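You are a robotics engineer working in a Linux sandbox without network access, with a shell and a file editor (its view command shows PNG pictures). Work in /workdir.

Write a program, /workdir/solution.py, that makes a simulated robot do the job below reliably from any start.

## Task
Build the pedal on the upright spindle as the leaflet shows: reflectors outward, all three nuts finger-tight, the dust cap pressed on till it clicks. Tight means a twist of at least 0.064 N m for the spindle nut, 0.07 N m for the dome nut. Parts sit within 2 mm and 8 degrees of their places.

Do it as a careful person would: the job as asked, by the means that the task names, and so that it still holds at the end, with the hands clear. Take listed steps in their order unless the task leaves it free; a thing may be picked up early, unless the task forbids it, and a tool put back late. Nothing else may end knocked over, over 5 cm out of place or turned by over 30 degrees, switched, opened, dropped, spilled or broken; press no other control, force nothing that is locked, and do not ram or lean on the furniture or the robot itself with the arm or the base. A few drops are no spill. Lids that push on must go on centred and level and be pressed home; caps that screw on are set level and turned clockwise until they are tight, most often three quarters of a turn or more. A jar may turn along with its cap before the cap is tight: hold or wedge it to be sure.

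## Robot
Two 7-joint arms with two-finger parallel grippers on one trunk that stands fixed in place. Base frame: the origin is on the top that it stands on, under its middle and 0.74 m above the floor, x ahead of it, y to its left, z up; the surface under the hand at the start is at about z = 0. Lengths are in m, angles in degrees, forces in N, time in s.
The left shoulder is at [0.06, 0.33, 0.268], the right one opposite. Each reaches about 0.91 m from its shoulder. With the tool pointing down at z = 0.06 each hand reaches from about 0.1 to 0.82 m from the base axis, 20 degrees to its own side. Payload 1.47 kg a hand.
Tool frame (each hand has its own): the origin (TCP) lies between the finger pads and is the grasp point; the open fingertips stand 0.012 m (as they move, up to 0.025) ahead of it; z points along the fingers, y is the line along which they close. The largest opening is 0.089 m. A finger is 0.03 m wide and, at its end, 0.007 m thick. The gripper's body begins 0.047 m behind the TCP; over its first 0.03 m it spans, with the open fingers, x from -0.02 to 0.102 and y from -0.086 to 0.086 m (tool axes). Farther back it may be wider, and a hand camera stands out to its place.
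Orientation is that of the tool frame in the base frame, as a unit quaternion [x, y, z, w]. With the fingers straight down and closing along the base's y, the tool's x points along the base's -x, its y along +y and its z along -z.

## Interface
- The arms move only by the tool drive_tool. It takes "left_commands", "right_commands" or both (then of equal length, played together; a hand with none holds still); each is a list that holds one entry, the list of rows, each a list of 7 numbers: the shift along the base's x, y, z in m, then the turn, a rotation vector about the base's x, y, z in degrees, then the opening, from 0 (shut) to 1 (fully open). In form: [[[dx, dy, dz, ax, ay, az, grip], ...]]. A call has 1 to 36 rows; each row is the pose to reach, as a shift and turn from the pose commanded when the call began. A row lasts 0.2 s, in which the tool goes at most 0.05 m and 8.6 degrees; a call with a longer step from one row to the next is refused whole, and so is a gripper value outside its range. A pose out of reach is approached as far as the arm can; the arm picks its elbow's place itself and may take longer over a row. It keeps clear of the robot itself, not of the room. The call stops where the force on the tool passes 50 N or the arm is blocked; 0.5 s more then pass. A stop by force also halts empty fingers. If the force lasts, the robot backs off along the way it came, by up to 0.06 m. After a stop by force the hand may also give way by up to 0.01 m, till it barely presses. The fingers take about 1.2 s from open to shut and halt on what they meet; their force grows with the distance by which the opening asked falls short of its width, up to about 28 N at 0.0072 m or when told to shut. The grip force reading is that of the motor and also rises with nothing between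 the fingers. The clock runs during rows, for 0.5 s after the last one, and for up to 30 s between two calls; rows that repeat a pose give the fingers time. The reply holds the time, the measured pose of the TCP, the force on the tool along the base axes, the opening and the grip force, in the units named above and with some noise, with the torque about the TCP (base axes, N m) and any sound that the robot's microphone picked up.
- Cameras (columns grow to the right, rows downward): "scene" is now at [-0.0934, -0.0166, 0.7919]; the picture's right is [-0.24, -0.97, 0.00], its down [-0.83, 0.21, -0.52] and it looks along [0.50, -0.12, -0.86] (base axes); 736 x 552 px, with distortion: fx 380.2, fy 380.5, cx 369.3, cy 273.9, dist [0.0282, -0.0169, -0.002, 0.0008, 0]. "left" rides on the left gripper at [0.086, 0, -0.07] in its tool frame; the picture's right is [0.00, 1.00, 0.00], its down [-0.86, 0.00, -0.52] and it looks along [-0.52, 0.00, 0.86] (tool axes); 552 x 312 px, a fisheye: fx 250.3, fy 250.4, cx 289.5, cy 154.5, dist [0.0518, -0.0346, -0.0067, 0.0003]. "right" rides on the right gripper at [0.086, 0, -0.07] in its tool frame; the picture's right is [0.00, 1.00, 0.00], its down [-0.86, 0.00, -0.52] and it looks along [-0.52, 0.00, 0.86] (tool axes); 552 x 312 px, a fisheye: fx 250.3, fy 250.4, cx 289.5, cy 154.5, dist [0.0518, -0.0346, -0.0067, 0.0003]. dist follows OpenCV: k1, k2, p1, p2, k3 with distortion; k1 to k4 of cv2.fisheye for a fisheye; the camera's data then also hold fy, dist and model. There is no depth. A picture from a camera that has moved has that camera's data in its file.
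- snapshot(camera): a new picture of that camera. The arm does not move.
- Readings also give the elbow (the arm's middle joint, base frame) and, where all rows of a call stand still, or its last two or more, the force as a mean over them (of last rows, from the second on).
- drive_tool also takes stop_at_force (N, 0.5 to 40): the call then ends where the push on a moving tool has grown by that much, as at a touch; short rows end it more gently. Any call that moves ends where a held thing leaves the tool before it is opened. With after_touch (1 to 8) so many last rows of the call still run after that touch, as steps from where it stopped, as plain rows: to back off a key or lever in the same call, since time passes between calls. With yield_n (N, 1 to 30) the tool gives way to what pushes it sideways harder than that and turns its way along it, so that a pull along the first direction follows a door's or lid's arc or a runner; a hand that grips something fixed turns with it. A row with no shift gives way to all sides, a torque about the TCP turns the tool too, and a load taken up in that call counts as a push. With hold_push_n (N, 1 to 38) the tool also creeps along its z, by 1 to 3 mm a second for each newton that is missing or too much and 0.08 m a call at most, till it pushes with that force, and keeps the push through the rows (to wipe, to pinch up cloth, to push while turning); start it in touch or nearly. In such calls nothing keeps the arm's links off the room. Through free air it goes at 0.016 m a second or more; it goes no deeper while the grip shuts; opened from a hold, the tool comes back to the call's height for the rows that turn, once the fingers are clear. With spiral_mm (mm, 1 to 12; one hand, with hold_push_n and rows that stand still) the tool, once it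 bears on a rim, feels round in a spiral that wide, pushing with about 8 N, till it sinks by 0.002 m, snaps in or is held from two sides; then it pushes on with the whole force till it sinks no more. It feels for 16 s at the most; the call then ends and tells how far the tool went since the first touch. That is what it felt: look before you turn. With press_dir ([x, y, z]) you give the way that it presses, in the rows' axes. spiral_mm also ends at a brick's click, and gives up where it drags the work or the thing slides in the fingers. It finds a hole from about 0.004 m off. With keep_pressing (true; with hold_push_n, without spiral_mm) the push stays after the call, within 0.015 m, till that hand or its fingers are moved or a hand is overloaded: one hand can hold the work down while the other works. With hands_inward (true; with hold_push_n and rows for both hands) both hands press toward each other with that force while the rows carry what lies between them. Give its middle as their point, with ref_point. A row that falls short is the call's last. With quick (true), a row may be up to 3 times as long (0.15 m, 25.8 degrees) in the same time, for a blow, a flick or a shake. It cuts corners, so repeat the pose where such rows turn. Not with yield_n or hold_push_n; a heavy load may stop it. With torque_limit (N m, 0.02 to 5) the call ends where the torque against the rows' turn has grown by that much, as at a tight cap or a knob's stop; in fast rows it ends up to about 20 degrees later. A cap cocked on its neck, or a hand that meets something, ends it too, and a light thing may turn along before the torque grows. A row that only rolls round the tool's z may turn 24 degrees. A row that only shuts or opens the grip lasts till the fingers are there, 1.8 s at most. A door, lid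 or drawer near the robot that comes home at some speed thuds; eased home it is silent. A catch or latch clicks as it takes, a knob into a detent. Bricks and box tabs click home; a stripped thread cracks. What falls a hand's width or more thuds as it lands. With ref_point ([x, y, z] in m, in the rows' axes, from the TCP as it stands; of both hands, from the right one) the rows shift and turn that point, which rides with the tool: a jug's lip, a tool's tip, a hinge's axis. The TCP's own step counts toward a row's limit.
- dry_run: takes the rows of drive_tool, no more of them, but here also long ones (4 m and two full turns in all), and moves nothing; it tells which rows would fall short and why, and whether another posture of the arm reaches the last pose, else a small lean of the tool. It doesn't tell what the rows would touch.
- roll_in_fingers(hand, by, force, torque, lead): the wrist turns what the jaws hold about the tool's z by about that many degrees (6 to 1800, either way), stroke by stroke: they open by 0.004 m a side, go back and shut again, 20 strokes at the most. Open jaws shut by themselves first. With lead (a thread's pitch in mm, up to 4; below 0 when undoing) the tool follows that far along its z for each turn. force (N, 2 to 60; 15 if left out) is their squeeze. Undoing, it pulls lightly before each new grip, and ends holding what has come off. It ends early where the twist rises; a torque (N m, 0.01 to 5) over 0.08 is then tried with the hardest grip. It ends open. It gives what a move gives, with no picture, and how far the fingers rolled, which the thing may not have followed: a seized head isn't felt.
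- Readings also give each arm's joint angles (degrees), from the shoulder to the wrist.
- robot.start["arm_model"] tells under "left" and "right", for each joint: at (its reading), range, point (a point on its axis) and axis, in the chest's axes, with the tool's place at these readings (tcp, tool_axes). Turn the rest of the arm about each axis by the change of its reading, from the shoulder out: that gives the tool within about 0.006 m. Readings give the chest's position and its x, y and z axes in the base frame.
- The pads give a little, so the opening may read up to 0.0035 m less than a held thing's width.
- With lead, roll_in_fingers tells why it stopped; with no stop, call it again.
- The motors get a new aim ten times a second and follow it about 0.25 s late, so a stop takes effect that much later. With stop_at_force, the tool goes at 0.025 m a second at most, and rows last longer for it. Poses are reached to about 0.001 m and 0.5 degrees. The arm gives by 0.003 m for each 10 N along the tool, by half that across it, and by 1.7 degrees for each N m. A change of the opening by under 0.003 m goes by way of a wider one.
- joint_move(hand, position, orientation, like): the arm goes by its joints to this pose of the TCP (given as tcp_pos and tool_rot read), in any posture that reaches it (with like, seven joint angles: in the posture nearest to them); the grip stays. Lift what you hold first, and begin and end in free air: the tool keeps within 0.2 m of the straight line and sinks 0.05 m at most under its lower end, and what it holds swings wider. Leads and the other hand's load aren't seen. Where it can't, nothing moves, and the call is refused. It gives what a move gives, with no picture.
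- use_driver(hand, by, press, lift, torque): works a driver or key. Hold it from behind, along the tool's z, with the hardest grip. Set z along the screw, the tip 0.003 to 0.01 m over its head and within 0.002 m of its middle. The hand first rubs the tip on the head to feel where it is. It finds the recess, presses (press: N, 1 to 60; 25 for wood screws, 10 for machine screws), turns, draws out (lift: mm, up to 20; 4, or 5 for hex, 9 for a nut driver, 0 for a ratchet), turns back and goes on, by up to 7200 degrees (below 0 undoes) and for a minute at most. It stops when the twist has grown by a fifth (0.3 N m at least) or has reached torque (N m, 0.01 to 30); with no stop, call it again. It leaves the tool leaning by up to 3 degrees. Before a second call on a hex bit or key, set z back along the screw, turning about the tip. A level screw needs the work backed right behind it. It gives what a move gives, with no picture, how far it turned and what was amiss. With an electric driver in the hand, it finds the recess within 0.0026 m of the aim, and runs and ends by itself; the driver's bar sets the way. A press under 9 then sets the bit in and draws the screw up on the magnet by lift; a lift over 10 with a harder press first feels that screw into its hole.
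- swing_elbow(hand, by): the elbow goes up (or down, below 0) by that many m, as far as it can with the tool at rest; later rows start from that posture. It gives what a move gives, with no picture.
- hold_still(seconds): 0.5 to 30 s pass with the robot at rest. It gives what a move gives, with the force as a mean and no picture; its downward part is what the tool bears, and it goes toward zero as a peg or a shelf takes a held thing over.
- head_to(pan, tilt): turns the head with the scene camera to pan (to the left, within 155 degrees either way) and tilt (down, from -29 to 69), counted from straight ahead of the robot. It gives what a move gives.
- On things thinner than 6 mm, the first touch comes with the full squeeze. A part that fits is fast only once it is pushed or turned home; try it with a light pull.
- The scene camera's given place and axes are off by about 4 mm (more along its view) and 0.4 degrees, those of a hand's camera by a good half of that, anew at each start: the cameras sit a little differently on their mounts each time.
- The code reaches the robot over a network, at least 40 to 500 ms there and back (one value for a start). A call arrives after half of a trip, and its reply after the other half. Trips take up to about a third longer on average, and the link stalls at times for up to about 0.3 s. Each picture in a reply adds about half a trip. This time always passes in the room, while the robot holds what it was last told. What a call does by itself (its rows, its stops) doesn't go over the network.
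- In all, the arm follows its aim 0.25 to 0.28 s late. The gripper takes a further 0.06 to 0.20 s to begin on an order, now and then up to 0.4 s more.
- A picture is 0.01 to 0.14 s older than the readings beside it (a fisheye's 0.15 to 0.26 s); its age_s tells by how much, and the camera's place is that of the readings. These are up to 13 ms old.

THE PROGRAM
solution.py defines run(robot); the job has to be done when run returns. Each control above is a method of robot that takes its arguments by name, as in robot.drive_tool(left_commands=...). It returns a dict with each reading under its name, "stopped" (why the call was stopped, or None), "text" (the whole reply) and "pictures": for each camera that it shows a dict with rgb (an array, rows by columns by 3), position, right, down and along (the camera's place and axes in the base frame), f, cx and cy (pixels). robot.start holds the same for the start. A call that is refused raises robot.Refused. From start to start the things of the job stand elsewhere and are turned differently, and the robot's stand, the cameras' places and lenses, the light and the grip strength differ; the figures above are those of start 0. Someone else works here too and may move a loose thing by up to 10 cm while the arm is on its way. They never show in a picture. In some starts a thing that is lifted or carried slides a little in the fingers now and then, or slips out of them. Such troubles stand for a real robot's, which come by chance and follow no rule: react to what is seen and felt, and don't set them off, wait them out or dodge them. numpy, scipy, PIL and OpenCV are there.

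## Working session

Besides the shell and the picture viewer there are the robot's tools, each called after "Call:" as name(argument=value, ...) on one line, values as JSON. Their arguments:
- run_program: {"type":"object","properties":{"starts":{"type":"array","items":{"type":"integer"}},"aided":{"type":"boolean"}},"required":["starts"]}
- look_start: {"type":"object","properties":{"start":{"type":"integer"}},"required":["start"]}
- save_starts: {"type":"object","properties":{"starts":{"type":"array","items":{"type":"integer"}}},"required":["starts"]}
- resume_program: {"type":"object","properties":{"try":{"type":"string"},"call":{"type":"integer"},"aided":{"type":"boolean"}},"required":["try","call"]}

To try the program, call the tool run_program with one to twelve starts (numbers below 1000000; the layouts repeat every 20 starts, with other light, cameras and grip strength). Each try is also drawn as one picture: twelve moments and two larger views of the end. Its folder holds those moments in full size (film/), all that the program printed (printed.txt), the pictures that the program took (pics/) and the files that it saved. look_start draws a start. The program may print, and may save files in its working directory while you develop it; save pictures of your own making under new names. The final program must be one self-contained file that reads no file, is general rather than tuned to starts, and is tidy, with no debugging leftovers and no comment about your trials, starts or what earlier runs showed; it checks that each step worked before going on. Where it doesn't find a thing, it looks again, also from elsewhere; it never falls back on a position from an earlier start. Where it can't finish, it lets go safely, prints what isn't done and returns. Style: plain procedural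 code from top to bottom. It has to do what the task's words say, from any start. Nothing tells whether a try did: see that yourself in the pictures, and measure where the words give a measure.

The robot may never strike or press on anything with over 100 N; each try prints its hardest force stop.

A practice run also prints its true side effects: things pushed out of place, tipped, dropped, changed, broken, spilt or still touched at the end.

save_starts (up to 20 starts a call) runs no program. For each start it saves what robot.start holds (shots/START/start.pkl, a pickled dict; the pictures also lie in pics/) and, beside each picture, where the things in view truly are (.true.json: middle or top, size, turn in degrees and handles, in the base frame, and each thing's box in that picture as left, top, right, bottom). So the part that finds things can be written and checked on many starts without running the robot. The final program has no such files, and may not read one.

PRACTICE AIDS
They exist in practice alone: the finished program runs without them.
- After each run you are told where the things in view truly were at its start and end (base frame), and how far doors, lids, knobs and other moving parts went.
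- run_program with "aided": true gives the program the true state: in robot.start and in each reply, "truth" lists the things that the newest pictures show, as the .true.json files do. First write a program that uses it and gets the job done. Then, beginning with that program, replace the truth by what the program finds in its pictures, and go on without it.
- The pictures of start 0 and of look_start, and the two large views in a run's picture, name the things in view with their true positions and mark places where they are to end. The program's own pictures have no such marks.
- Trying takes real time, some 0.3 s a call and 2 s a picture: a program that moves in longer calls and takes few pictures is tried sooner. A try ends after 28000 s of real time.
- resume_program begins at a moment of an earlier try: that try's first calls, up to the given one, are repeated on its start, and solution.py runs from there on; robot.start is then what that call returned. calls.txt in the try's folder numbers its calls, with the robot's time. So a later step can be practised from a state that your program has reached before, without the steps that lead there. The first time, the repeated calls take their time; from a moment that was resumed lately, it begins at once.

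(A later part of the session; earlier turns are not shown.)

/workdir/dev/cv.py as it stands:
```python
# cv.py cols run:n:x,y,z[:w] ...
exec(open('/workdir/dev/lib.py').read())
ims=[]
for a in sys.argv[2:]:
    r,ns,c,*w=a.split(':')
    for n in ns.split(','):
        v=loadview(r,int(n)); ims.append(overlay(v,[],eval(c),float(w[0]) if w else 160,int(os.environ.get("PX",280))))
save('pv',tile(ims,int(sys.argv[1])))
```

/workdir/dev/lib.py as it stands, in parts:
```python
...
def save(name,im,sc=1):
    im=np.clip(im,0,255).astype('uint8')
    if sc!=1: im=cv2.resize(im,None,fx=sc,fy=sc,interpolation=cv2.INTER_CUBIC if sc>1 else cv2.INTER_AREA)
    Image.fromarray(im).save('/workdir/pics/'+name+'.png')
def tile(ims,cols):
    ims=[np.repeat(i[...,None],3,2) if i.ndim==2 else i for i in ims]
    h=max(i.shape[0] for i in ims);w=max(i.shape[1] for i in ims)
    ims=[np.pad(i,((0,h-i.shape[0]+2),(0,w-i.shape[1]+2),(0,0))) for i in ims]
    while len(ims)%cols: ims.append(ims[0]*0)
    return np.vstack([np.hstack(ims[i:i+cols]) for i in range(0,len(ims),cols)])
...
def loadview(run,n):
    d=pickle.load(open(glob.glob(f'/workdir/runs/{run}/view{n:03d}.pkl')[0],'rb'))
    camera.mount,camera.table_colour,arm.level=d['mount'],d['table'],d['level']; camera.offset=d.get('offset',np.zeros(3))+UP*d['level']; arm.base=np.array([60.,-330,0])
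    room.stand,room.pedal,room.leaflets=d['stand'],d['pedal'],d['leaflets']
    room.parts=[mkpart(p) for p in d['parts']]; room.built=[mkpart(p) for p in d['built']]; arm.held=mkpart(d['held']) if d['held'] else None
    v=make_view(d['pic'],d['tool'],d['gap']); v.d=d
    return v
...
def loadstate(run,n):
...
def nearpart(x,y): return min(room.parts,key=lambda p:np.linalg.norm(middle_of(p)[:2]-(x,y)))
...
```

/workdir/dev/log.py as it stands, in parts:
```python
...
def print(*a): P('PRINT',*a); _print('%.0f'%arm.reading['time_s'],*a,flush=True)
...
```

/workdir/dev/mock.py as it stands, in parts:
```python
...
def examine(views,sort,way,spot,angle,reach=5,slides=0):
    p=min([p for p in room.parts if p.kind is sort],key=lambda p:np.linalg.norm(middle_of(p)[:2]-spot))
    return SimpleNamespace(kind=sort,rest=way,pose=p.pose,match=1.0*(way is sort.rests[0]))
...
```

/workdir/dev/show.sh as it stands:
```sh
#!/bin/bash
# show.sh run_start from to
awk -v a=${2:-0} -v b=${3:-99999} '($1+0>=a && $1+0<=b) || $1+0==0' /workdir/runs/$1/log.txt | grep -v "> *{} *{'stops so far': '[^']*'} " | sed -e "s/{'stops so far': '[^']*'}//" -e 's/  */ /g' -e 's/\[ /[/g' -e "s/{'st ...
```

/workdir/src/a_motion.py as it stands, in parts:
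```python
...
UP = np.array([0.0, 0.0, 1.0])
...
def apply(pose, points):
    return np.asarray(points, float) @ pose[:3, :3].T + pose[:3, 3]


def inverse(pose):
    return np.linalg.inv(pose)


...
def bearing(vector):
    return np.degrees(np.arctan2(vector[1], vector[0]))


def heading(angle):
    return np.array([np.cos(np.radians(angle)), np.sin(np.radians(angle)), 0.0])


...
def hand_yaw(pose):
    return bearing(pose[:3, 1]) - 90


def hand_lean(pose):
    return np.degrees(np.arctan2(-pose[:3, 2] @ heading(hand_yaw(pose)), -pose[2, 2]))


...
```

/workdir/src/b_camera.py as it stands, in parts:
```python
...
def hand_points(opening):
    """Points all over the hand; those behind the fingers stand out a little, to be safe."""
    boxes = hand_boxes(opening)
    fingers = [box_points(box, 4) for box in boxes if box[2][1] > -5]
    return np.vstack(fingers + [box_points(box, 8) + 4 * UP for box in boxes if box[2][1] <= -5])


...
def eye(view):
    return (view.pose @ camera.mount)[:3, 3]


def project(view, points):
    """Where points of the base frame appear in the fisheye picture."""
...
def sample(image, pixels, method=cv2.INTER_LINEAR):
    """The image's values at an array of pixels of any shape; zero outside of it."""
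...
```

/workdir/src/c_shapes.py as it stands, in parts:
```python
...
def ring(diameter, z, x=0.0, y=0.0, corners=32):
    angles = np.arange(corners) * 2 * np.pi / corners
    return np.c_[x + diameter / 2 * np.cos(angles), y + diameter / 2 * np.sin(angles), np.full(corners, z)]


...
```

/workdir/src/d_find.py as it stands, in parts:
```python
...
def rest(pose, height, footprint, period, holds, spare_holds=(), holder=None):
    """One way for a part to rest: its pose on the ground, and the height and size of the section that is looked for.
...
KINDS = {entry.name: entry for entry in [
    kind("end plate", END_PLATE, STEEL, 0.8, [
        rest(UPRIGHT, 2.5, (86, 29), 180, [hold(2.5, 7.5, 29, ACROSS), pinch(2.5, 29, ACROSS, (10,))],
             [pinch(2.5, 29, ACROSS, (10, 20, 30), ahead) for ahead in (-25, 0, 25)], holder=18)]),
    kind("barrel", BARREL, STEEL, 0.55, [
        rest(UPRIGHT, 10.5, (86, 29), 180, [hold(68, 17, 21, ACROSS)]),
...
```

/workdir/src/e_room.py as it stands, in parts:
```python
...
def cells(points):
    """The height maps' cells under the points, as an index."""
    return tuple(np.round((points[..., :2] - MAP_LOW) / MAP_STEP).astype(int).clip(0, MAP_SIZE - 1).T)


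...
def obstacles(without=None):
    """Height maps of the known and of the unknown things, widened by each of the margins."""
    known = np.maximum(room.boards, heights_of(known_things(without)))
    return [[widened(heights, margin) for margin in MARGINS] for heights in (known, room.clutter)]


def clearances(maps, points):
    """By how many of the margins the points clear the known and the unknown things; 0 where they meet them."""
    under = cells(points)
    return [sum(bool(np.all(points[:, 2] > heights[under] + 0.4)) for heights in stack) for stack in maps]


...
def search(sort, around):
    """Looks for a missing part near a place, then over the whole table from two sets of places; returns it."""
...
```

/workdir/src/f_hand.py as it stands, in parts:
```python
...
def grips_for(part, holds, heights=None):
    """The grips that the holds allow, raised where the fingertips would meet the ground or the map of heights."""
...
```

```bash
cd /workdir; export OMP_NUM_THREADS=1 OPENBLAS_NUM_THREADS=1; dev/show.sh 040_start0 660 810 150 | grep -v "^ *[A-Za-z~^]" | awk '/> f2/{n++; if(n%6!=1) next} {print}' | head -30; echo;  dev/show.sh 040_start6 1060 1310 150 | awk '/> f2/{n++; if(n%8!=1) next} {print}' | head -34
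cat > dev/t93.py <<'EOF'
exec(open('/workdir/dev/lib.py').read())
v=loadstate('040_start2',151); part=nearpart(328,-354); maps=obstacles(part)
print(part.pose)
for g in grips_for(part,part.rest.holds):
    P=apply(g.pose,hand_points(25)); o=''
    for m in maps:
        d=m[1][cells(P)]+.4-P[:,2]; i=d.argmax(); o+=' | %.0f %s %s'%(d[i],P[i].round(),hand_points(25)[i].round())
    print('%.0f %.0f'%(hand_yaw(g.pose),hand_lean(g.pose)),clearances(maps,P),o)
EOF
python3 dev/t93.py
```

```text
 664.1 close reflector views 98 n 3 [350.6 -286.7 72.7] yaw -2 L tilt 3 match 1.45 tb [0.4 0.7 0.3] yaw -174.0 tilt 90
 664.1 grip yaw -90 lean 45 point [-8. 0. 17.] roll -89 clear [5, 6]
 673.5 > swing_elbow {'by': 0.3} z 131.5 side [-0.5 0.4] F [-0.6, -0.3, 0.5] T [0.01, 0.02, 0.0] gap 25.1 
 681.1 shut gap 16.2 z 91.1 28.3
 683.9 held view 102 0.66 d [-0. -0. -0.] rot [-0.1 -0.1 0.4] foot [349.6 -316.8 101.5] tb [0.2 0.3 -0.4] yaw -167.0 tilt 90
 683.9 picked gap 16.2 lean [-2.8 0.1] foot [349.6 -316.8 101.5] tb [0.2 0.3 -0.4] yaw -167.0 tilt 90
 688.9 held view 103 0.63 d [-0. -0. 0.1] rot [0. -0.1 -0.1] foot [349.4 -94.2 154.5] tb [-0.4 0.2 0. ] yaw -94.0 tilt 0
 691.3 held view 104 0.62 d [-0.1 -0.4 0.1] rot [0.1 -0.1 -0.4] foot [349.5 -92.4 116.2] tb [0.3 -0.7 -0.7] yaw -94.0 tilt 0
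 695.5 > f2.0 row 8 z 167.4 side [1.4 0.2] F [0.3, -0.1, 0.0] T [0.0, -0.01, 0.01] gap 16.2 foot [350.5 -93. 108.2] tb [-0.4 -0.1 -0.7] yaw -94.0 tilt
 714.6 > f2.0 row 8 z 167.3 side [0.2 0.4] F [1.4, 0.1, 0.5] T [-0.01, -0.05, 0.0] gap 16.2 foot [349.6 -92.6 108.1] tb [0.4 -0.6 -0.6] yaw -94.0 tilt
 716.4 held view 105 0.63 d [-0.1 0.3 0.1] rot [-0.1 -0.1 0.4] foot [349.7 -92.8 109.3] tb [-0.5 -0.2 -0.8] yaw -94.0 tilt 1
 735.5 > f2.0 row 9 z 167.1 side [0. 0.4] F [1.0, -0.6, 0.4] T [-0.01, -0.01, 0.02] gap 16.2 foot [348.4 -92.7 107.8] tb [-0.4 -0.3 -0.3] yaw -94.0 ti
 743.7 held view 106 0.64 d [-0.1 0.1 0.1] rot [-0. -0.1 0.1] foot [349.2 -93.3 110.1] tb [-0.3 0.3 -0.6] yaw -93.0 tilt 1
 755.4 > f2.0 row 10 z 167.6 side [0.4 -0.5] F [0.3, 0.3, 1.7] T [-0.03, -0.02, 0.02] gap 16.2 foot [350. -93.4 108.3] tb [-0.1 0.4 -0.8] yaw -93.0 ti
 769.0 held view 107 0.65 d [-0.1 0.1 0.1] rot [-0. -0.1 0.1] foot [349.6 -93.5 109.8] tb [0.4 0.6 -0.3] yaw -93.0 tilt 1
 774.7 > f2.0 row 9 z 167.3 side [0.2 0. ] F [0.0, 0.1, 1.3] T [-0.01, -0.03, -0.01] gap 16.2 foot [349.9 -91.2 107.8] tb [0.1 0.3 -0.3] yaw -93.0 til
 794.2 > f2.0 row 10 z 167.4 side [0. 0.6] F [-0.4, 0.3, 0.6] T [-0.04, 0.01, -0.02] gap 16.2 foot [348.2 -91.8 108. ] tb [-0.1 0.8 -0.5] yaw -93.0 ti
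 796.0 held view 108 0.63 d [0.1 -0. 0.1] rot [0. -0. 0.] foot [349.4 -93.7 110.5] tb [0.5 0.7 0. ] yaw -93.0 tilt 1
 807.0 TROUBLE the reflector finds no way on


1061.8 held view 155 0.63 d [-0.2 0.6 -0.1] rot [-0.1 -0.1 0.6] foot [329.5 -331.9 45.7] tb [0. -0.4 -0.8] yaw 76.0 tilt 89
1079.7 close reflector views 156 n 3 [345. -304.8 25.5] yaw 9 L tilt 0 match 1.84 tb [-0. 0.8 0.5] yaw 161.0 tilt 90
1079.7 grip yaw 61 lean 45 point [-8. 0. 17.] roll 136 clear [2, 6]
1094.6 shut gap 15.9 z 42.6 27.8
1097.7 held view 160 0.67 d [-0.3 -0.1 0.1] rot [0. -0.2 -0.2] foot [329.2 -330.9 55.6] tb [-0.3 0.4 0.1] yaw 95.0 tilt 90
1097.7 picked gap 15.9 lean [-1.8 -0.5] foot [329.2 -330.9 55.6] tb [-0.3 0.4 0.1] yaw 95.0 tilt 90
1102.9 held view 161 0.52 d [-0.1 0. -0. ] rot [-0. -0.1 0. ] foot [298.8 -167. 152.1] tb [0.2 -0.1 0.4] yaw 92.0 tilt 1
1105.5 held view 162 0.56 d [-0.1 0.1 -0. ] rot [-0. -0.1 0.1] foot [298.9 -167.7 115.3] tb [0.1 -0.3 0.2] yaw 92.0 tilt 1
1109.8 > f2.0 row 6 z 166.8 side [0. 0.] F [-0.2, 0.4, 0.1] T [0.03, -0.05, -0.02] gap 15.9 foot [299.1 -167.8 107.9] tb [-0.1 -0.2 -0.4] yaw 92.0 til
1130.6 held view 163 0.59 d [-0.1 0.2 -0. ] rot [-0. -0.1 0.2] foot [298.4 -167.2 109.2] tb [-0.4 -0.8 0.3] yaw 92.0 tilt 1
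1136.3 > f2.0 row 8 z 166.7 side [0.3 0.1] F [0.4, 0.7, 0.1] T [0.0, 0.02, 0.0] gap 15.9 foot [299.6 -167.5 107.9] tb [0.5 -0.5 -0.4] yaw 92.0 tilt 1
1156.9 held view 164 0.55 d [-0. -0. -0.] rot [0. -0. -0.] foot [298.2 -168.4 109.5] tb [-0.1 -0.6 -0. ] yaw 92.0 tilt 1
1162.2 > f2.0 row 7 z 166.7 side [0.2 -0.4] F [-0.3, 0.2, -0.6] T [0.04, 0.01, -0.02] gap 15.9 foot [298.8 -166.8 107.9] tb [0. -0.2 -0.4] yaw 92.0 ti
1183.7 held view 165 0.59 d [-0.2 -0.1 -0. ] rot [0. -0.1 -0.2] foot [298.8 -168.1 109.3] tb [0.4 -0.8 0.2] yaw 92.0 tilt 1
1189.0 > f2.0 row 6 z 166.7 side [-0.1 -0.4] F [-0.3, 0.0, 0.3] T [-0.01, -0.01, 0.02] gap 15.9 foot [299.1 -166.5 108. ] tb [-0.2 -0.5 -0.5] yaw 92.0
1209.0 held view 166 0.60 d [0.1 0.1 -0.1] rot [-0. 0.1 0.1] foot [299.4 -167.9 109.8] tb [0.7 -0. -0.3] yaw 91.0 tilt 1
1214.3 > f2.0 row 7 z 166.5 side [0.1 0.2] F [-0.1, -0.7, 0.8] T [0.02, 0.01, 0.02] gap 15.9 foot [298.4 -166. 107.8] tb [0.4 -1. -0.3] yaw 91.0 tilt 
1220.5 TROUBLE the reflector finds no way on
1235.2 seat view 167 tread THERE pedal 89.9 [0.4 1.3] match 0.67 tone 2.37 raised -0.0 turned -1.4 off [-0.3 0. ] tb [0.5 -0.3 -0.5] yaw -91.0 tilt 0
1241.7 held view 170 0.53 d [0.1 0.3 0. ] rot [-0.1 0.1 0.4] foot [299.1 -167.4 151.5] tb [-0.3 -0.8 -0. ] yaw 90.0 tilt 1
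1244.3 held view 171 0.56 d [0.1 -0.2 0. ] rot [0. 0.1 -0.2] foot [298.6 -167.2 115.3] tb [0.3 0.1 0.2] yaw 90.0 tilt 1
1264.7 > f2.0 row 8 z 166.7 side [0.2 0.4] F [0.3, 0.7, 0.2] T [0.01, -0.01, -0.01] gap 15.9 foot [298.8 -166.3 108. ] tb [0.2 -0.6 -0.5] yaw 90.0 til
1270.2 held view 172 0.65 d [1.5 0.1 1.6] rot [-0. -0.8 0.1] foot [298.5 -166.9 108.2] tb [0.5 0.2 -0.7] yaw 88.0 tilt 1
1291.8 > f2.0 row 8 z 169.1 side [0.7 -0.4] F [0.3, -0.1, 0.1] T [-0.06, -0.01, 0.01] gap 15.9 foot [299.2 -166.4 107.9] tb [-0.3 0.4 -0.4] yaw 89.0 t
1296.7 held view 173 0.63 d [-0.1 0.1 -0. ] rot [-0. -0. 0.1] foot [298.3 -167.1 110.2] tb [0.6 0. 0.3] yaw 89.0 tilt 2
[[   0.     -0.51   -0.86  354.16]
 [  -0.     -0.86    0.51 -369.82]
 [  -1.     -0.     -0.     25.5 ]
 [   0.      0.      0.      1.  ]]
-210 45 [0, 0]  | 62 [ 312. -268.   47.] [-18. -66. -23.] | 50 [ 115. -293.  152.] [ -55.   55. -209.]
-210 38 [0, 0]  | 53 [ 311. -268.   56.] [-18. -66. -30.] | 9 [ 117. -294.  193.] [ -55.   55. -233.]
-210 52 [0, 0]  | 67 [ 301. -262.   50.] [-18. -66. -36.] | 84 [ 113. -292.  118.] [ -55.   55. -193.]
-210 32 [0, 6]  | 44 [ 311. -268.   65.] [-18. -66. -36.] | -14 [ 297. -359.   15.] [-16.  20.  25.]
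-30 45 [0, 6]  | 4 [ 326. -430.   67.] [ 11. -66. -23.] | -14 [ 337. -382.   14.] [-16. -20.  25.]
-30 38 [0, 6]  | 7 [ 327. -430.   64.] [  4. -66. -23.] | -14 [ 338. -383.   14.] [-16. -20.  25.]
-30 52 [0, 6]  | 1 [ 327. -430.   71.] [ 18. -66. -23.] | -14 [ 336. -382.   14.] [-16. -20.  25.]
-30 32 [0, 6]  | 10 [ 332. -425.   62.] [ -4. -58. -23.] | -14 [ 339. -384.   15.] [-16. -20.  25.]
```

```bash
cd /workdir; export OMP_NUM_THREADS=1 OPENBLAS_NUM_THREADS=1; dev/show.sh 040_start12 914 1450 150 | grep -v "swing_elbow\|held view\|picked\|shut gap\|dry:\|PRINT" | cut -c1-135 | head -62; grep -h "close dust\|TRUTH" runs/040_start9/log.txt | awk '$1>900 && $1<1200' | cut -c1-160; grep -h "TRUTH\|close " runs/040_start4/log.txt | tail -4 | cut -c1-160;  grep -h "TRUTH\|close " runs/040_start7/log.txt | tail -4 | cut -c1-160; ls runs/040_start4/maps* runs/040_start7/maps* | tr '\n' ' '
```

```text
 914.4 mount [1.8 -1.9 -0.8] offset [0.8 -0.1 0.3] stand [348.1 -179.9 0. ] yaw 0.0 leaflets 3 real 595 cpu 50
 914.4 dome nut 251 -190 0.75 L; end plate 341 -339 1.05 ; dust cap 194 -139 1.08 ; washer 346 9 1.06 ; spindle nut 346 -58 0.95 ; dome
 914.4 TRUTH [(array([349., -143., 76.]), -90.0, 180), (array([345., -263., 8.]), 89.0, 82)]
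 914.4 fit_reflector
 934.2 seat view 136 tread THERE pedal 89.9 [0.5 0.1] match 0.88 tone 2.50 raised -0.5 turned 0.2 off [-0.4 -0.1] tb [-0.5 -0.8 0.1] ya
 948.0 close reflector views 139 n 3 [345.4 -263.1 7.2] yaw -87 L tilt 16 match 1.42 tb [-0.4 0.1 0.8] yaw 89.0 tilt 82
 948.0 grip None
 948.0 grip None
 948.0 grip None
 948.0 grip None
 948.0 drag
 962.8 > f3 row 15 z 37.2 side [0.8 -0.3] F [0.8, -1.1, 0.8] T [0.0, -0.01, -0.05] gap 0.2 
 967.1 > {'hold_push_n': 3} z 34.3 side [-41.3 12.4] F [2.5, -1.5, 3.8] T [-0.06, -0.03, 0.05] gap 0.2 
1003.4 close reflector views 142 n 6 [323. -252.3 1.4] yaw -59 L tilt 1 match 1.41 tb [0. -0.7 0.6] yaw -130.0 tilt 90
1003.4 grip None
1003.4 grip None
1003.4 grip None
1003.4 grip None
1003.4 drag
1018.5 > joint_move {'position': [0.3779649199487425, -0.24115746833507712, 0.4000303540902968], 'orientation': [0.6043980977156191, 0.
1036.2 > f3 row 33 z 31.3 side [0.8 -0.8] F [0.3, -0.4, 1.0] T [0.02, 0.01, -0.01] gap 0.2 
1042.9 > {'hold_push_n': 3} z 28.4 side [-77. 20.9] F [0.9, -1.9, 5.8] T [-0.05, 0.0, -0.01] gap 0.2 
1065.7 close reflector views 148 n 3 [292.9 -244.4 1.6] yaw 115 L tilt 1 match 1.44 tb [0.1 -0.6 0.4] yaw -65.0 tilt 90
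1065.7 grip None
1065.7 grip None
1065.7 grip None
1065.7 grip yaw 23 lean 10 point [-14. 0. 22.] roll 158 clear [1, 6]
1077.0 > f5 row 5 z 34.6 side [1. 1.2] F [-0.2, -0.7, 1.8] T [-0.04, 0.0, -0.01] gap 25.1 
1077.8 TROUBLE a finger met something beside the reflector
1093.2 close reflector views 152 n 3 [292.7 -244.4 1.5] yaw -85 L tilt 0 match 1.87 tb [0.3 -0.6 0.5] yaw -65.0 tilt 90
1093.2 grip None
1093.2 grip None
1093.2 grip None
1093.2 grip None
1093.2 drag
1117.8 > f3 row 11 z 27.4 side [0.9 1. ] F [-0.1, -0.7, 0.6] T [-0.01, 0.03, 0.01] gap 0.0 
1120.4 > {'hold_push_n': 3} z 27.5 side [-5.9 19. ] F [0.2, -0.2, 0.2] T [0.01, -0.03, -0.01] gap 0.0 
1142.0 close reflector views 155 n 3 [289.3 -236.8 2.9] yaw 87 L2 tilt 51 match 0.93 tb [-0.3 -0.2 -0.9] yaw 98.0 tilt 90
1142.0 grip None
1142.0 grip None
1142.0 grip None
1142.0 grip None
1142.0 drag
1142.0 TROUBLE the hand can't get at the reflector
1142.0 free_hand
1146.9 fit_reflector
1161.6 seat view 158 tread THERE pedal 89.9 [0.5 -0.2] match 0.89 tone 2.48 raised -0.4 turned -0.0 off [-0.3 -0.1] tb [-0.7 -0.2 -0.2]
1179.6 close reflector views 161 n 3 [289.1 -236.9 1.5] yaw 38 L tilt 0 match 1.66 tb [-0.1 -0.1 0.5] yaw 98.0 tilt 90
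1179.6 grip None
1179.6 grip None
1179.6 grip None
1179.6 grip yaw 7 lean 10 point [-14. 0. 22.] roll -151 clear [1, 6]
1192.8 > f2 row 3 z 27.6 side [0.8 -0.2] F [0.1, -1.1, 0.3] T [0.01, -0.03, -0.02] gap 24.8 
1198.2 put_down 0.0
1208.7 > f2.5 row 8 z 51.6 side [0.3 0.1] F [0.3, 0.4, 1.5] T [0.02, -0.01, -0.01] gap 16.0 foot [396.2 -341.3 25.4] tb [-0.3 -0.2 0.5]
1222.7 close reflector views 167 n 3 [408.6 -373.4 11. ] yaw 5 L tilt 3 match 1.30 tb [0.4 0.4 1. ] yaw 169.0 tilt 90
1222.7 grip None
1222.7 grip None
1222.7 grip None
1222.7 grip None
1222.7 drag
1239.0 > f3 row 18 z 37.3 side [0.5 -0.1] F [0.5, 0.6, 0.4] T [-0.03, 0.02, 0.02] gap 0.0 
 940.0  TRUTH [(array([94., 53., 10.]), 31.0, 180)]
 990.3   close dust cap views 136 n 6  [93.9 53.2  9.8] yaw 14  tilt 0 match 0.83 true-bel [ 0.1 -0.2  0.2] yaw 31.0 tilt 180
1106.8  TRUTH [(array([97., 52., 10.]), 36.0, 180)]
1158.6   close dust cap views 159 n 6  [96.4 51.9  9.8] yaw -1  tilt 0 match 0.82 true-bel [0.6 0.1 0.2] yaw 36.0 tilt 180
 629.8   close barrel views 91 n 3  [136.4  74.3  12.7] yaw 30 L tilt 0 match 0.79 true-bel [ 0.6 -1.3  0.3] yaw -150.0 tilt 93
 692.1   close barrel views 97 n 3  [170.2  -2.   41.7] yaw -150  tilt 0 match 1.25 true-bel [-0.2  0.   0.3] yaw 30.0 tilt 0
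 787.0  TRUTH [(array([ 256., -153.,   21.]), -57.0, 80)]
 890.0   TRUTH [(array([ 256., -153.,   21.]), -57.0, 80)]
1023.3    close end plate views 171 n 3  [ 412.2 -121.1    1.2] yaw 120  tilt 0 match 0.94 true-bel [-0.2  0.1 -0.2] yaw 120.0 tilt 0
1034.8   close end plate views 174 n 3  [ 412.3 -121.1    1.2] yaw 120  tilt 0 match 0.97 true-bel [-0.3  0.1 -0.2] yaw 120.0 tilt 0
1120.6  TRUTH [(array([ 305., -284.,   25.]), 84.0, 90)]
1208.6   TRUTH [(array([ 305., -284.,   25.]), 84.0, 90)]
runs/040_start4/maps021.pkl runs/040_start4/maps041.pkl runs/040_start4/maps079.pkl runs/040_start4/maps117.pkl runs/040_start4/maps132.pkl runs/040_start7/maps021.pkl runs/040_start7/maps047.pkl runs/040_start7/maps067.pkl runs/040_start7/maps087.pkl runs/040_start7/maps116.pkl runs/040_start7/maps136.pkl runs/040_start7/maps165.pkl runs/040_start7/maps194.pkl runs/040_start7/maps209.pkl 
```

```bash
cd /workdir; export OMP_NUM_THREADS=1 OPENBLAS_NUM_THREADS=1; dev/show.sh 040_start12 1192 1560 170 | grep -v "swing_elbow\|picked\|shut gap\|dry:\|PRINT\|grip None" | cut -c1-160 | head -48; PX=180 python3 dev/cv.py 6 040_start9:136,137,138,139,140,141:94,53,10:50 040_start4:102,105,106:256,-153,21:180 040_start7:179,182,188:305,-284,25:160 040_start12:139,142,148,155:315,-250,5:200 040_start12:166,167:400,-373,20:140
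```

```text
1192.8 > f2 row 3 z 27.6 side [0.8 -0.2] F [0.1, -1.1, 0.3] T [0.01, -0.03, -0.02] gap 24.8 
1198.2 held view 165 0.67 d [-0. -0. -0.] rot [0. 0. 0.4] foot [259. -241.6 34.2] tb [-0.3 -0.1 -0.2] yaw -65.0 tilt 90
1198.2 put_down 0.0
1204.3 held view 166 0.65 d [-0.1 -0. -0.1] rot [0. -0.1 -0.4] foot [396.2 -342.5 44.7] tb [-0.3 -0. 0.2] yaw -15.0 tilt 90
1208.7 > f2.5 row 8 z 51.6 side [0.3 0.1] F [0.3, 0.4, 1.5] T [0.02, -0.01, -0.01] gap 16.0 foot [396.2 -341.3 25.4] tb [-0.3 -0.2 0.5] yaw 20.0 tilt 90
1222.7 close reflector views 167 n 3 [408.6 -373.4 11. ] yaw 5 L tilt 3 match 1.30 tb [0.4 0.4 1. ] yaw 169.0 tilt 90
1222.7 drag
1239.0 > f3 row 18 z 37.3 side [0.5 -0.1] F [0.5, 0.6, 0.4] T [-0.03, 0.02, 0.02] gap 0.0 
1241.6 > {'hold_push_n': 3} z 36.3 side [13.9 -14.6] F [-0.1, 0.6, 0.6] T [0.0, -0.01, 0.01] gap 0.0 
1258.3 close reflector views 170 n 3 [420.8 -387.6 11.5] yaw 23 L tilt 0 match 1.74 tb [0.2 -0.4 0.5] yaw 90.0 tilt 90
1258.3 grip yaw -266 lean 30 point [-14. 0. 22.] roll 75 clear [6, 6]
1275.2 > joint_move {'position': [0.3828845919516747, -0.4009413994827178, 0.3994447577612572], 'orientation': [0.7050174039016235, -0.6606104056526279, 0.18869
1291.7 held view 174 0.65 d [-0.1 0.1 -0.1] rot [-0.1 -0.2 0.6] foot [422.2 -417.2 45.5] tb [0.5 -0.3 0.4] yaw -176.0 tilt 90
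1291.7 put_down 0.0
1294.7 held view 175 0.58 d [-0.1 0.1 -0.1] rot [-0. -0.1 0.1] foot [395.8 -402.9 47.8] tb [0.1 0.4 0. ] yaw -177.0 tilt 90
1313.8 close reflector views 176 n 3 [395.3 -372.5 25.5] yaw 53 L tilt 0 match 1.85 tb [-0.3 0.5 0.5] yaw 172.0 tilt 90
1313.8 grip yaw -270 lean 38 point [-8. 0. 17.] roll 87 clear [3, 6]
1323.5 > f5 row 7 z 47.0 side [-0.6 -0.2] F [-0.7, 1.2, 0.5] T [0.03, 0.02, -0.01] gap 24.3 
1324.3 TROUBLE a finger met something beside the reflector
1336.0 close reflector views 180 n 3 [396.4 -372.5 25.5] yaw 27 L tilt 0 match 1.84 tb [-0.4 -0.5 0.5] yaw 172.0 tilt 90
1336.0 grip yaw -90 lean 0 point [0. 0. 17.] roll -101 clear [3, 6]
1344.8 > f5 row 4 z 49.6 side [0. 0.1] F [-0.9, -0.5, 0.6] T [0.0, 0.0, 0.01] gap 24.3 
1345.8 TROUBLE a finger met something beside the reflector
1358.2 close reflector views 184 n 3 [396.4 -372.6 25.5] yaw -152 L tilt 0 match 1.84 tb [-0.4 -0.4 0.5] yaw 172.0 tilt 90
1358.2 grip yaw -270 lean 0 point [0. 0. 17.] roll 80 clear [3, 6]
1374.6 held view 188 0.48 d [-0.1 -0.1 -0.1] rot [-0. 0.1 -0.1] foot [396.2 -402.3 51.7] tb [0. -0.2 0.2] yaw 175.0 tilt 90
1374.6 put_down 0.0
1377.4 held view 189 0.46 d [-0.2 0.1 -0.1] rot [0. 0. 0.1] foot [394.2 -403.7 52. ] tb [-0.3 0.2 0. ] yaw 175.0 tilt 90
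1394.2 close reflector views 190 n 3 [394. -373.7 25.5] yaw -11 L tilt 0 match 1.84 tb [-0. -0.3 0.5] yaw 43.0 tilt 90
1394.2 grip yaw 90 lean 0 point [0. 0. 17.] roll 80 clear [2, 6]
1409.6 held view 194 0.51 d [-0.1 -0. -0.2] rot [0. 0.3 -0.1] foot [394.6 -404.6 52.9] tb [0.3 0.1 0.2] yaw 159.0 tilt 90
1409.6 put_down 0.0
1413.0 held view 195 0.46 d [-0.1 0.2 -0.1] rot [-0. 0.2 0.4] foot [397. -402.7 52.6] tb [-0.1 0.2 0.4] yaw 177.0 tilt 90
1430.0 close reflector views 196 n 3 [396.4 -372. 25.5] yaw 8 L tilt 0 match 1.81 tb [-0.4 -0. 0.5] yaw 141.0 tilt 90
1430.0 grip yaw -270 lean -0 point [0. 0. 17.] roll 80 clear [3, 6]
1446.7 held view 200 0.53 d [-0.1 0.2 -0.1] rot [-0. 0.1 0.3] foot [396. -401.5 52. ] tb [-0.1 -0. -0.1] yaw 61.0 tilt 90
1446.7 put_down 0.0
1450.2 held view 201 0.52 d [-0. 0.1 -0. ] rot [-0. 0.1 0.2] foot [396. -402.8 50.9] tb [-0.2 -0.7 0. ] yaw 175.0 tilt 90
1468.7 close reflector views 202 n 3 [395.8 -372.6 25.5] yaw -103 L tilt 0 match 1.87 tb [0.2 -0.4 0.5] yaw 76.0 tilt 90
1468.7 grip yaw -270 lean 0 point [0. 0. 17.] roll 78 clear [3, 6]
1484.1 held view 206 0.52 d [-0.1 0.2 -0.1] rot [0. 0.1 0.3] foot [395.7 -403. 51.9] tb [0.3 -0.5 0. ] yaw 66.0 tilt 90
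1484.1 put_down 0.0
1487.0 held view 207 0.49 d [0.1 -0.1 0. ] rot [0. 0.2 -0.1] foot [395.8 -402.9 51. ] tb [0.3 -0.6 0.1] yaw 46.0 tilt 90
1504.6 close reflector views 208 n 3 [395.7 -372.8 25.5] yaw 17 L tilt 0 match 1.86 tb [0.3 -0.2 0.5] yaw 86.0 tilt 90
1504.6 grip yaw -269 lean -0 point [0. 0. 17.] roll 79 clear [3, 6]
1520.3 held view 212 0.47 d [0. -0.1 0. ] rot [0. 0. -0.1] foot [396.2 -403.1 52.8] tb [0.1 0.6 0.1] yaw 175.0 tilt 90
1520.3 put_down 0.0
1523.8 held view 213 0.50 d [0. 0.2 -0. ] rot [-0. 0.1 0.3] foot [396.1 -402.3 52. ] tb [-0.3 -0.2 0.2] yaw -171.0 tilt 90
```

View /workdir/pics/pv.png

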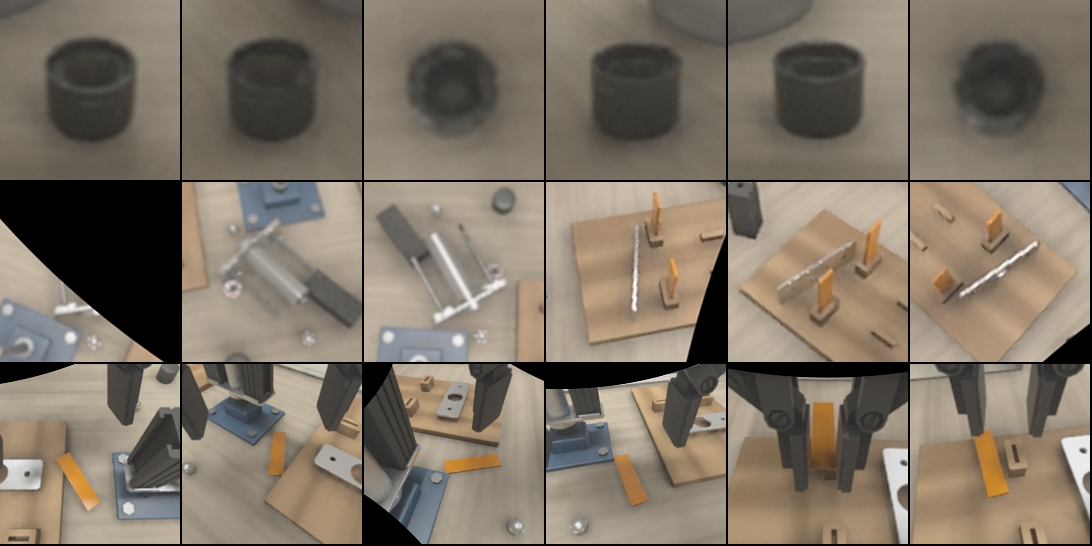

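```bash
cd /workdir; export OMP_NUM_THREADS=1 OPENBLAS_NUM_THREADS=1; awk '$1>1313 && $1<1346' runs/040_start12/log.txt | cut -c1-250 | head; grep -n "132[0-4]\.\|134[2-5]\." runs/040_start12/calls.txt | cut -c1-260 | head; cat > dev/t94.py <<'EOF'
exec(open('/workdir/dev/lib.py').read())
ims=[]
for n in (179,183):
    v=loadview('040_start12',n); print(v.tool[:3,3],hand_yaw(v.tool),hand_lean(v.tool),v.tool[2,1]); ims.append(v.rgb)
save('pv',tile(ims,2))
EOF
python3 dev/t94.py
```

```text
1313.8    close reflector views 176 n 3  [ 395.3 -372.5   25.5] yaw 53 L tilt 0 match 1.85 true-bel [-0.3  0.5  0.5] yaw 172.0 tilt 90
1313.8    grip yaw -270 lean 38 point [-8.  0. 17.] roll 87 clear [3, 6]
1323.5      >  {'stop_at_force': 5} row 7 force b  z 47.0 side [-0.6 -0.2] F [-0.7, 1.2, 0.5] T [0.03, 0.02, -0.01] gap 24.3 
1324.3    TROUBLE a finger met something beside the reflector
1324.3   PRINT Trying again: a finger met something beside the reflector.
1336.0    close reflector views 180 n 3  [ 396.4 -372.5   25.5] yaw 27 L tilt 0 match 1.84 true-bel [-0.4 -0.5  0.5] yaw 172.0 tilt 90
1336.0    grip None
1336.0    grip yaw -90 lean 0 point [ 0.  0. 17.] roll -101 clear [3, 6]
1344.8      >  {'stop_at_force': 5} row 4 force b  z 49.6 side [0.  0.1] F [-0.9, -0.5, 0.6] T [0.0, 0.0, 0.01] gap 24.3 
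1345.8    TROUBLE a finger met something beside the reflector
1112:1112 1320.0 s drive_tool
1113:1113 1320.2 s snapshot
1114:1114 1321.1 s drive_tool
1115:1115 1323.5 s drive_tool
1116:1116 1324.3 s drive_tool
1117:1117 1324.6 s dry_run
1118:1118 1324.7 s dry_run
1135:1135 1342.0 s drive_tool
1136:1136 1342.2 s snapshot
1137:1137 1343.1 s drive_tool
[ 396.1 -345.5   76.1] -269.77009130016484 37.97181980442994 0.0013805674132068568
[ 395.9 -373.4   63.7] -90.08092618843538 -0.08092626938572221 0.001414424331294938
```

View /workdir/pics/pv.png

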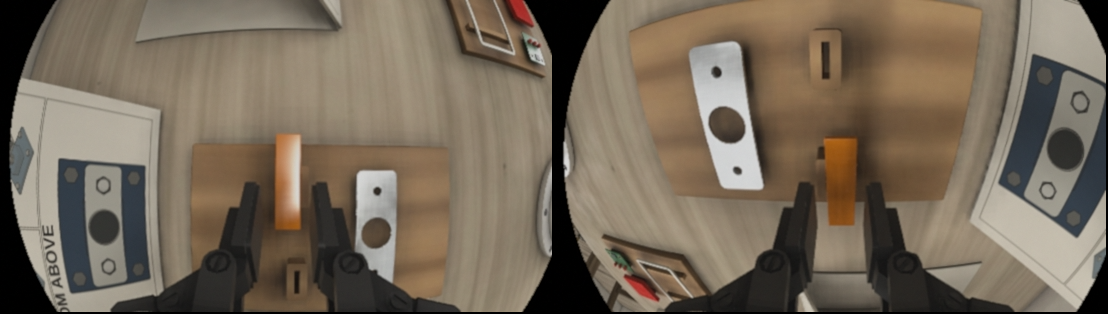

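```bash
cd /workdir; export OMP_NUM_THREADS=1 OPENBLAS_NUM_THREADS=1; cat > dev/t95.py <<'EOF'
exec(open('/workdir/dev/lib.py').read())
import re
S=[]
for f in sorted(glob.glob('/workdir/runs/0[34]*/log.txt')):
    for l in open(f):
        m=re.search(r'close dust cap views (\d+) n (\d).*?\[([^]]*)\].*true-bel \[([^]]*)\] yaw (\S+) tilt (\d+)',l)
        if m and int(m[2]):
            c=np.array(m[3].split(),float)+np.array(m[4].split(),float); S.append((f.split('/')[-2],int(m[1]),int(m[2]),c,float(m[5]),int(m[6])))
out=[];K=KINDS['dust cap']
for run,n,cnt,c,yaw,tilt in S:
    if tilt not in(0,90,180): continue
    V=[loadview(run,j) for j in range(n,n+cnt)]
    p=examine(V,K,K.rests[round(tilt/90)],c[:2],0,4); pose=p.pose
    F=[]
    for v in V:
        e=apply(inverse(pose),eye(v))-UP*10; cs=e[2]/np.linalg.norm(e); z=19 if cs>0 else 0; b=bearing(e)
        pr=lambda pts:project(v,apply(pose,np.array(pts)))
        P=pr(np.vstack([ring(d,z) for d in (5,9,12,15,17)]))
        if sample(v.open_sight,P).min()<.99 or abs(cs)<.3: continue
        L=v.colour[...,0]; dog=cv2.GaussianBlur(L,(0,0),1.5)-L
        w=np.median(sample(L,pr([12.5*heading(b+a)+UP*h for a in range(-50,51,10) for h in (5,8,11,14)])))
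        i20=np.percentile(sample(L,P),20)
        prof=sample(L,pr([[r*heading(b+a)+UP*z for r in np.arange(0,11.6,.5)] for a in range(-110,111,10)]))
        rim=np.median(prof[:,-4:].max(1)-prof[:,8:19].min(1))
        F.append((cs,w-i20,np.percentile(sample(dog,P),90),rim,-i20))
    out.append((run,n,cnt,pose,yaw,tilt,F))
pickle.dump(out,open('/workdir/data/caps2.pkl','wb'))
for t in (0,180):
    M=np.array([np.median(F,0)[1:] for *_,tilt,F in out if tilt==t]); print(t,len(M))
    for c in M.T: print('  ',np.sort(c)[-8:]*(10 if c.max()<.15 else 1) if t==0 else np.sort(c)[:8]*(10 if c.max()<.15 else 1))
for run,n,cnt,pose,yaw,tilt,F in out:
    if tilt==90: print(run,n,[np.array(f)*[1,1,10,1,1] for f in F].__repr__().replace('array','').replace(' ',''))
EOF
time python3 dev/t95.py
```

```text
0 56
   [-0.04 -0.01  0.01  0.03  0.05  0.07  0.09  0.23]
   [0.13 0.16 0.22 0.23 0.25 0.28 0.31 0.65]
   [0.86 0.88 0.96 1.1  1.1  1.19 1.26 1.4 ]
   [0.89 0.89 0.9  0.91 0.92 0.92 0.92 0.94]
180 15
   [0.07 0.08 0.27 0.3  0.31 0.33 0.34 0.35]
   [0.38 0.38 0.39 0.4  0.42 0.43 0.43 0.44]
   [0.44 0.45 0.49 0.49 0.49 0.54 0.56 0.57]
   [1.35 1.36 1.37 1.4  1.4  1.46 1.48 1.49]
039_start9 239 [([0.39,0.46,0.84,0.2,1.4]),([0.51,0.45,0.82,0.16,1.41])]
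039_start9 245 [([0.51,0.45,0.79,0.16,1.32])]
040_start14 44 [([0.5,0.4,0.3,0.1,1.29]),([-0.46,0.57,0.58,0.23,1.38])]
040_start14 47 [([-0.44,0.62,0.68,0.21,1.44]),([0.38,0.25,0.33,0.07,1.11]),([0.45,0.38,0.43,0.1,1.21])]
040_start14 50 [([0.59,0.51,0.59,0.14,1.24]),([0.37,0.29,0.36,0.06,1.06]),([-0.36,0.61,0.7,0.28,1.35])]
040_start14 53 [([0.57,0.43,0.28,0.16,1.25]),([0.48,0.36,0.64,0.13,1.09])]
040_start14 71 [([0.53,0.34,0.65,0.08,1.03]),([-0.33,0.43,1.14,0.24,1.28]),([-0.52,0.49,0.59,0.21,1.25])]
040_start14 85 [([0.48,0.29,0.65,0.1,1.])]
040_start14 100 [([0.53,0.31,0.69,0.12,1.01]),([0.32,0.02,0.44,0.07,0.91])]
040_start14 111 [([0.46,0.27,0.66,0.11,0.95]),([0.43,0.27,0.56,0.14,0.97])]
040_start14 117 [([-0.5,0.58,0.56,0.28,1.32]),([0.33,0.03,0.48,0.08,0.95])]
040_start14 169 [([-0.47,0.09,0.35,0.1,0.87])]
040_start14 276 [([-0.55,0.36,0.51,0.23,1.06])]
040_start14 282 [([-0.51,0.52,0.7,0.21,1.28])]
040_start14 320 [([-0.54,0.29,0.5,0.15,0.98]),([0.53,0.57,0.6,0.18,1.34]),([-0.33,-0.12,0.4,0.06,0.91])]
040_start14 329 [([0.51,0.51,0.77,0.1,1.29]),([0.32,0.48,1.2,0.15,1.34])]
040_start9 79 [([0.44,0.39,0.4,0.15,1.13]),([-0.37,0.6,0.98,0.28,1.42])]
040_start9 82 [([-0.38,0.6,0.88,0.31,1.41]),([-0.62,0.58,0.59,0.21,1.35])]
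040_start9 182 [([0.45,0.31,0.66,0.1,1.09]),([0.45,0.15,0.52,0.07,1.1])]
040_start9 220 [([-0.43,0.35,0.98,0.36,1.27]),([0.41,0.27,0.41,0.1,1.23])]
040_start9 223 [([0.46,0.36,0.31,0.1,1.31]),([-0.52,0.33,0.62,0.3,1.32])]
040_start9 229 [([0.51,0.17,0.66,0.1,1.21]),([0.32,0.13,0.52,0.06,1.06])]
040_start9 235 [([0.51,0.51,0.82,0.13,1.35])]
040_start9 273 [([0.45,0.13,0.6,0.09,1.06]),([-0.44,0.61,0.96,0.37,1.5])]
040_start9 279 [([0.51,0.48,0.74,0.15,1.36]),([-0.41,0.31,0.47,0.23,1.16])]
040_start9 381 [([0.56,0.26,0.65,0.11,1.24])]
040_start9 387 [([0.51,0.48,0.74,0.12,1.34])]
real	0m17.466s
user	0m16.456s
sys	0m0.445s
```

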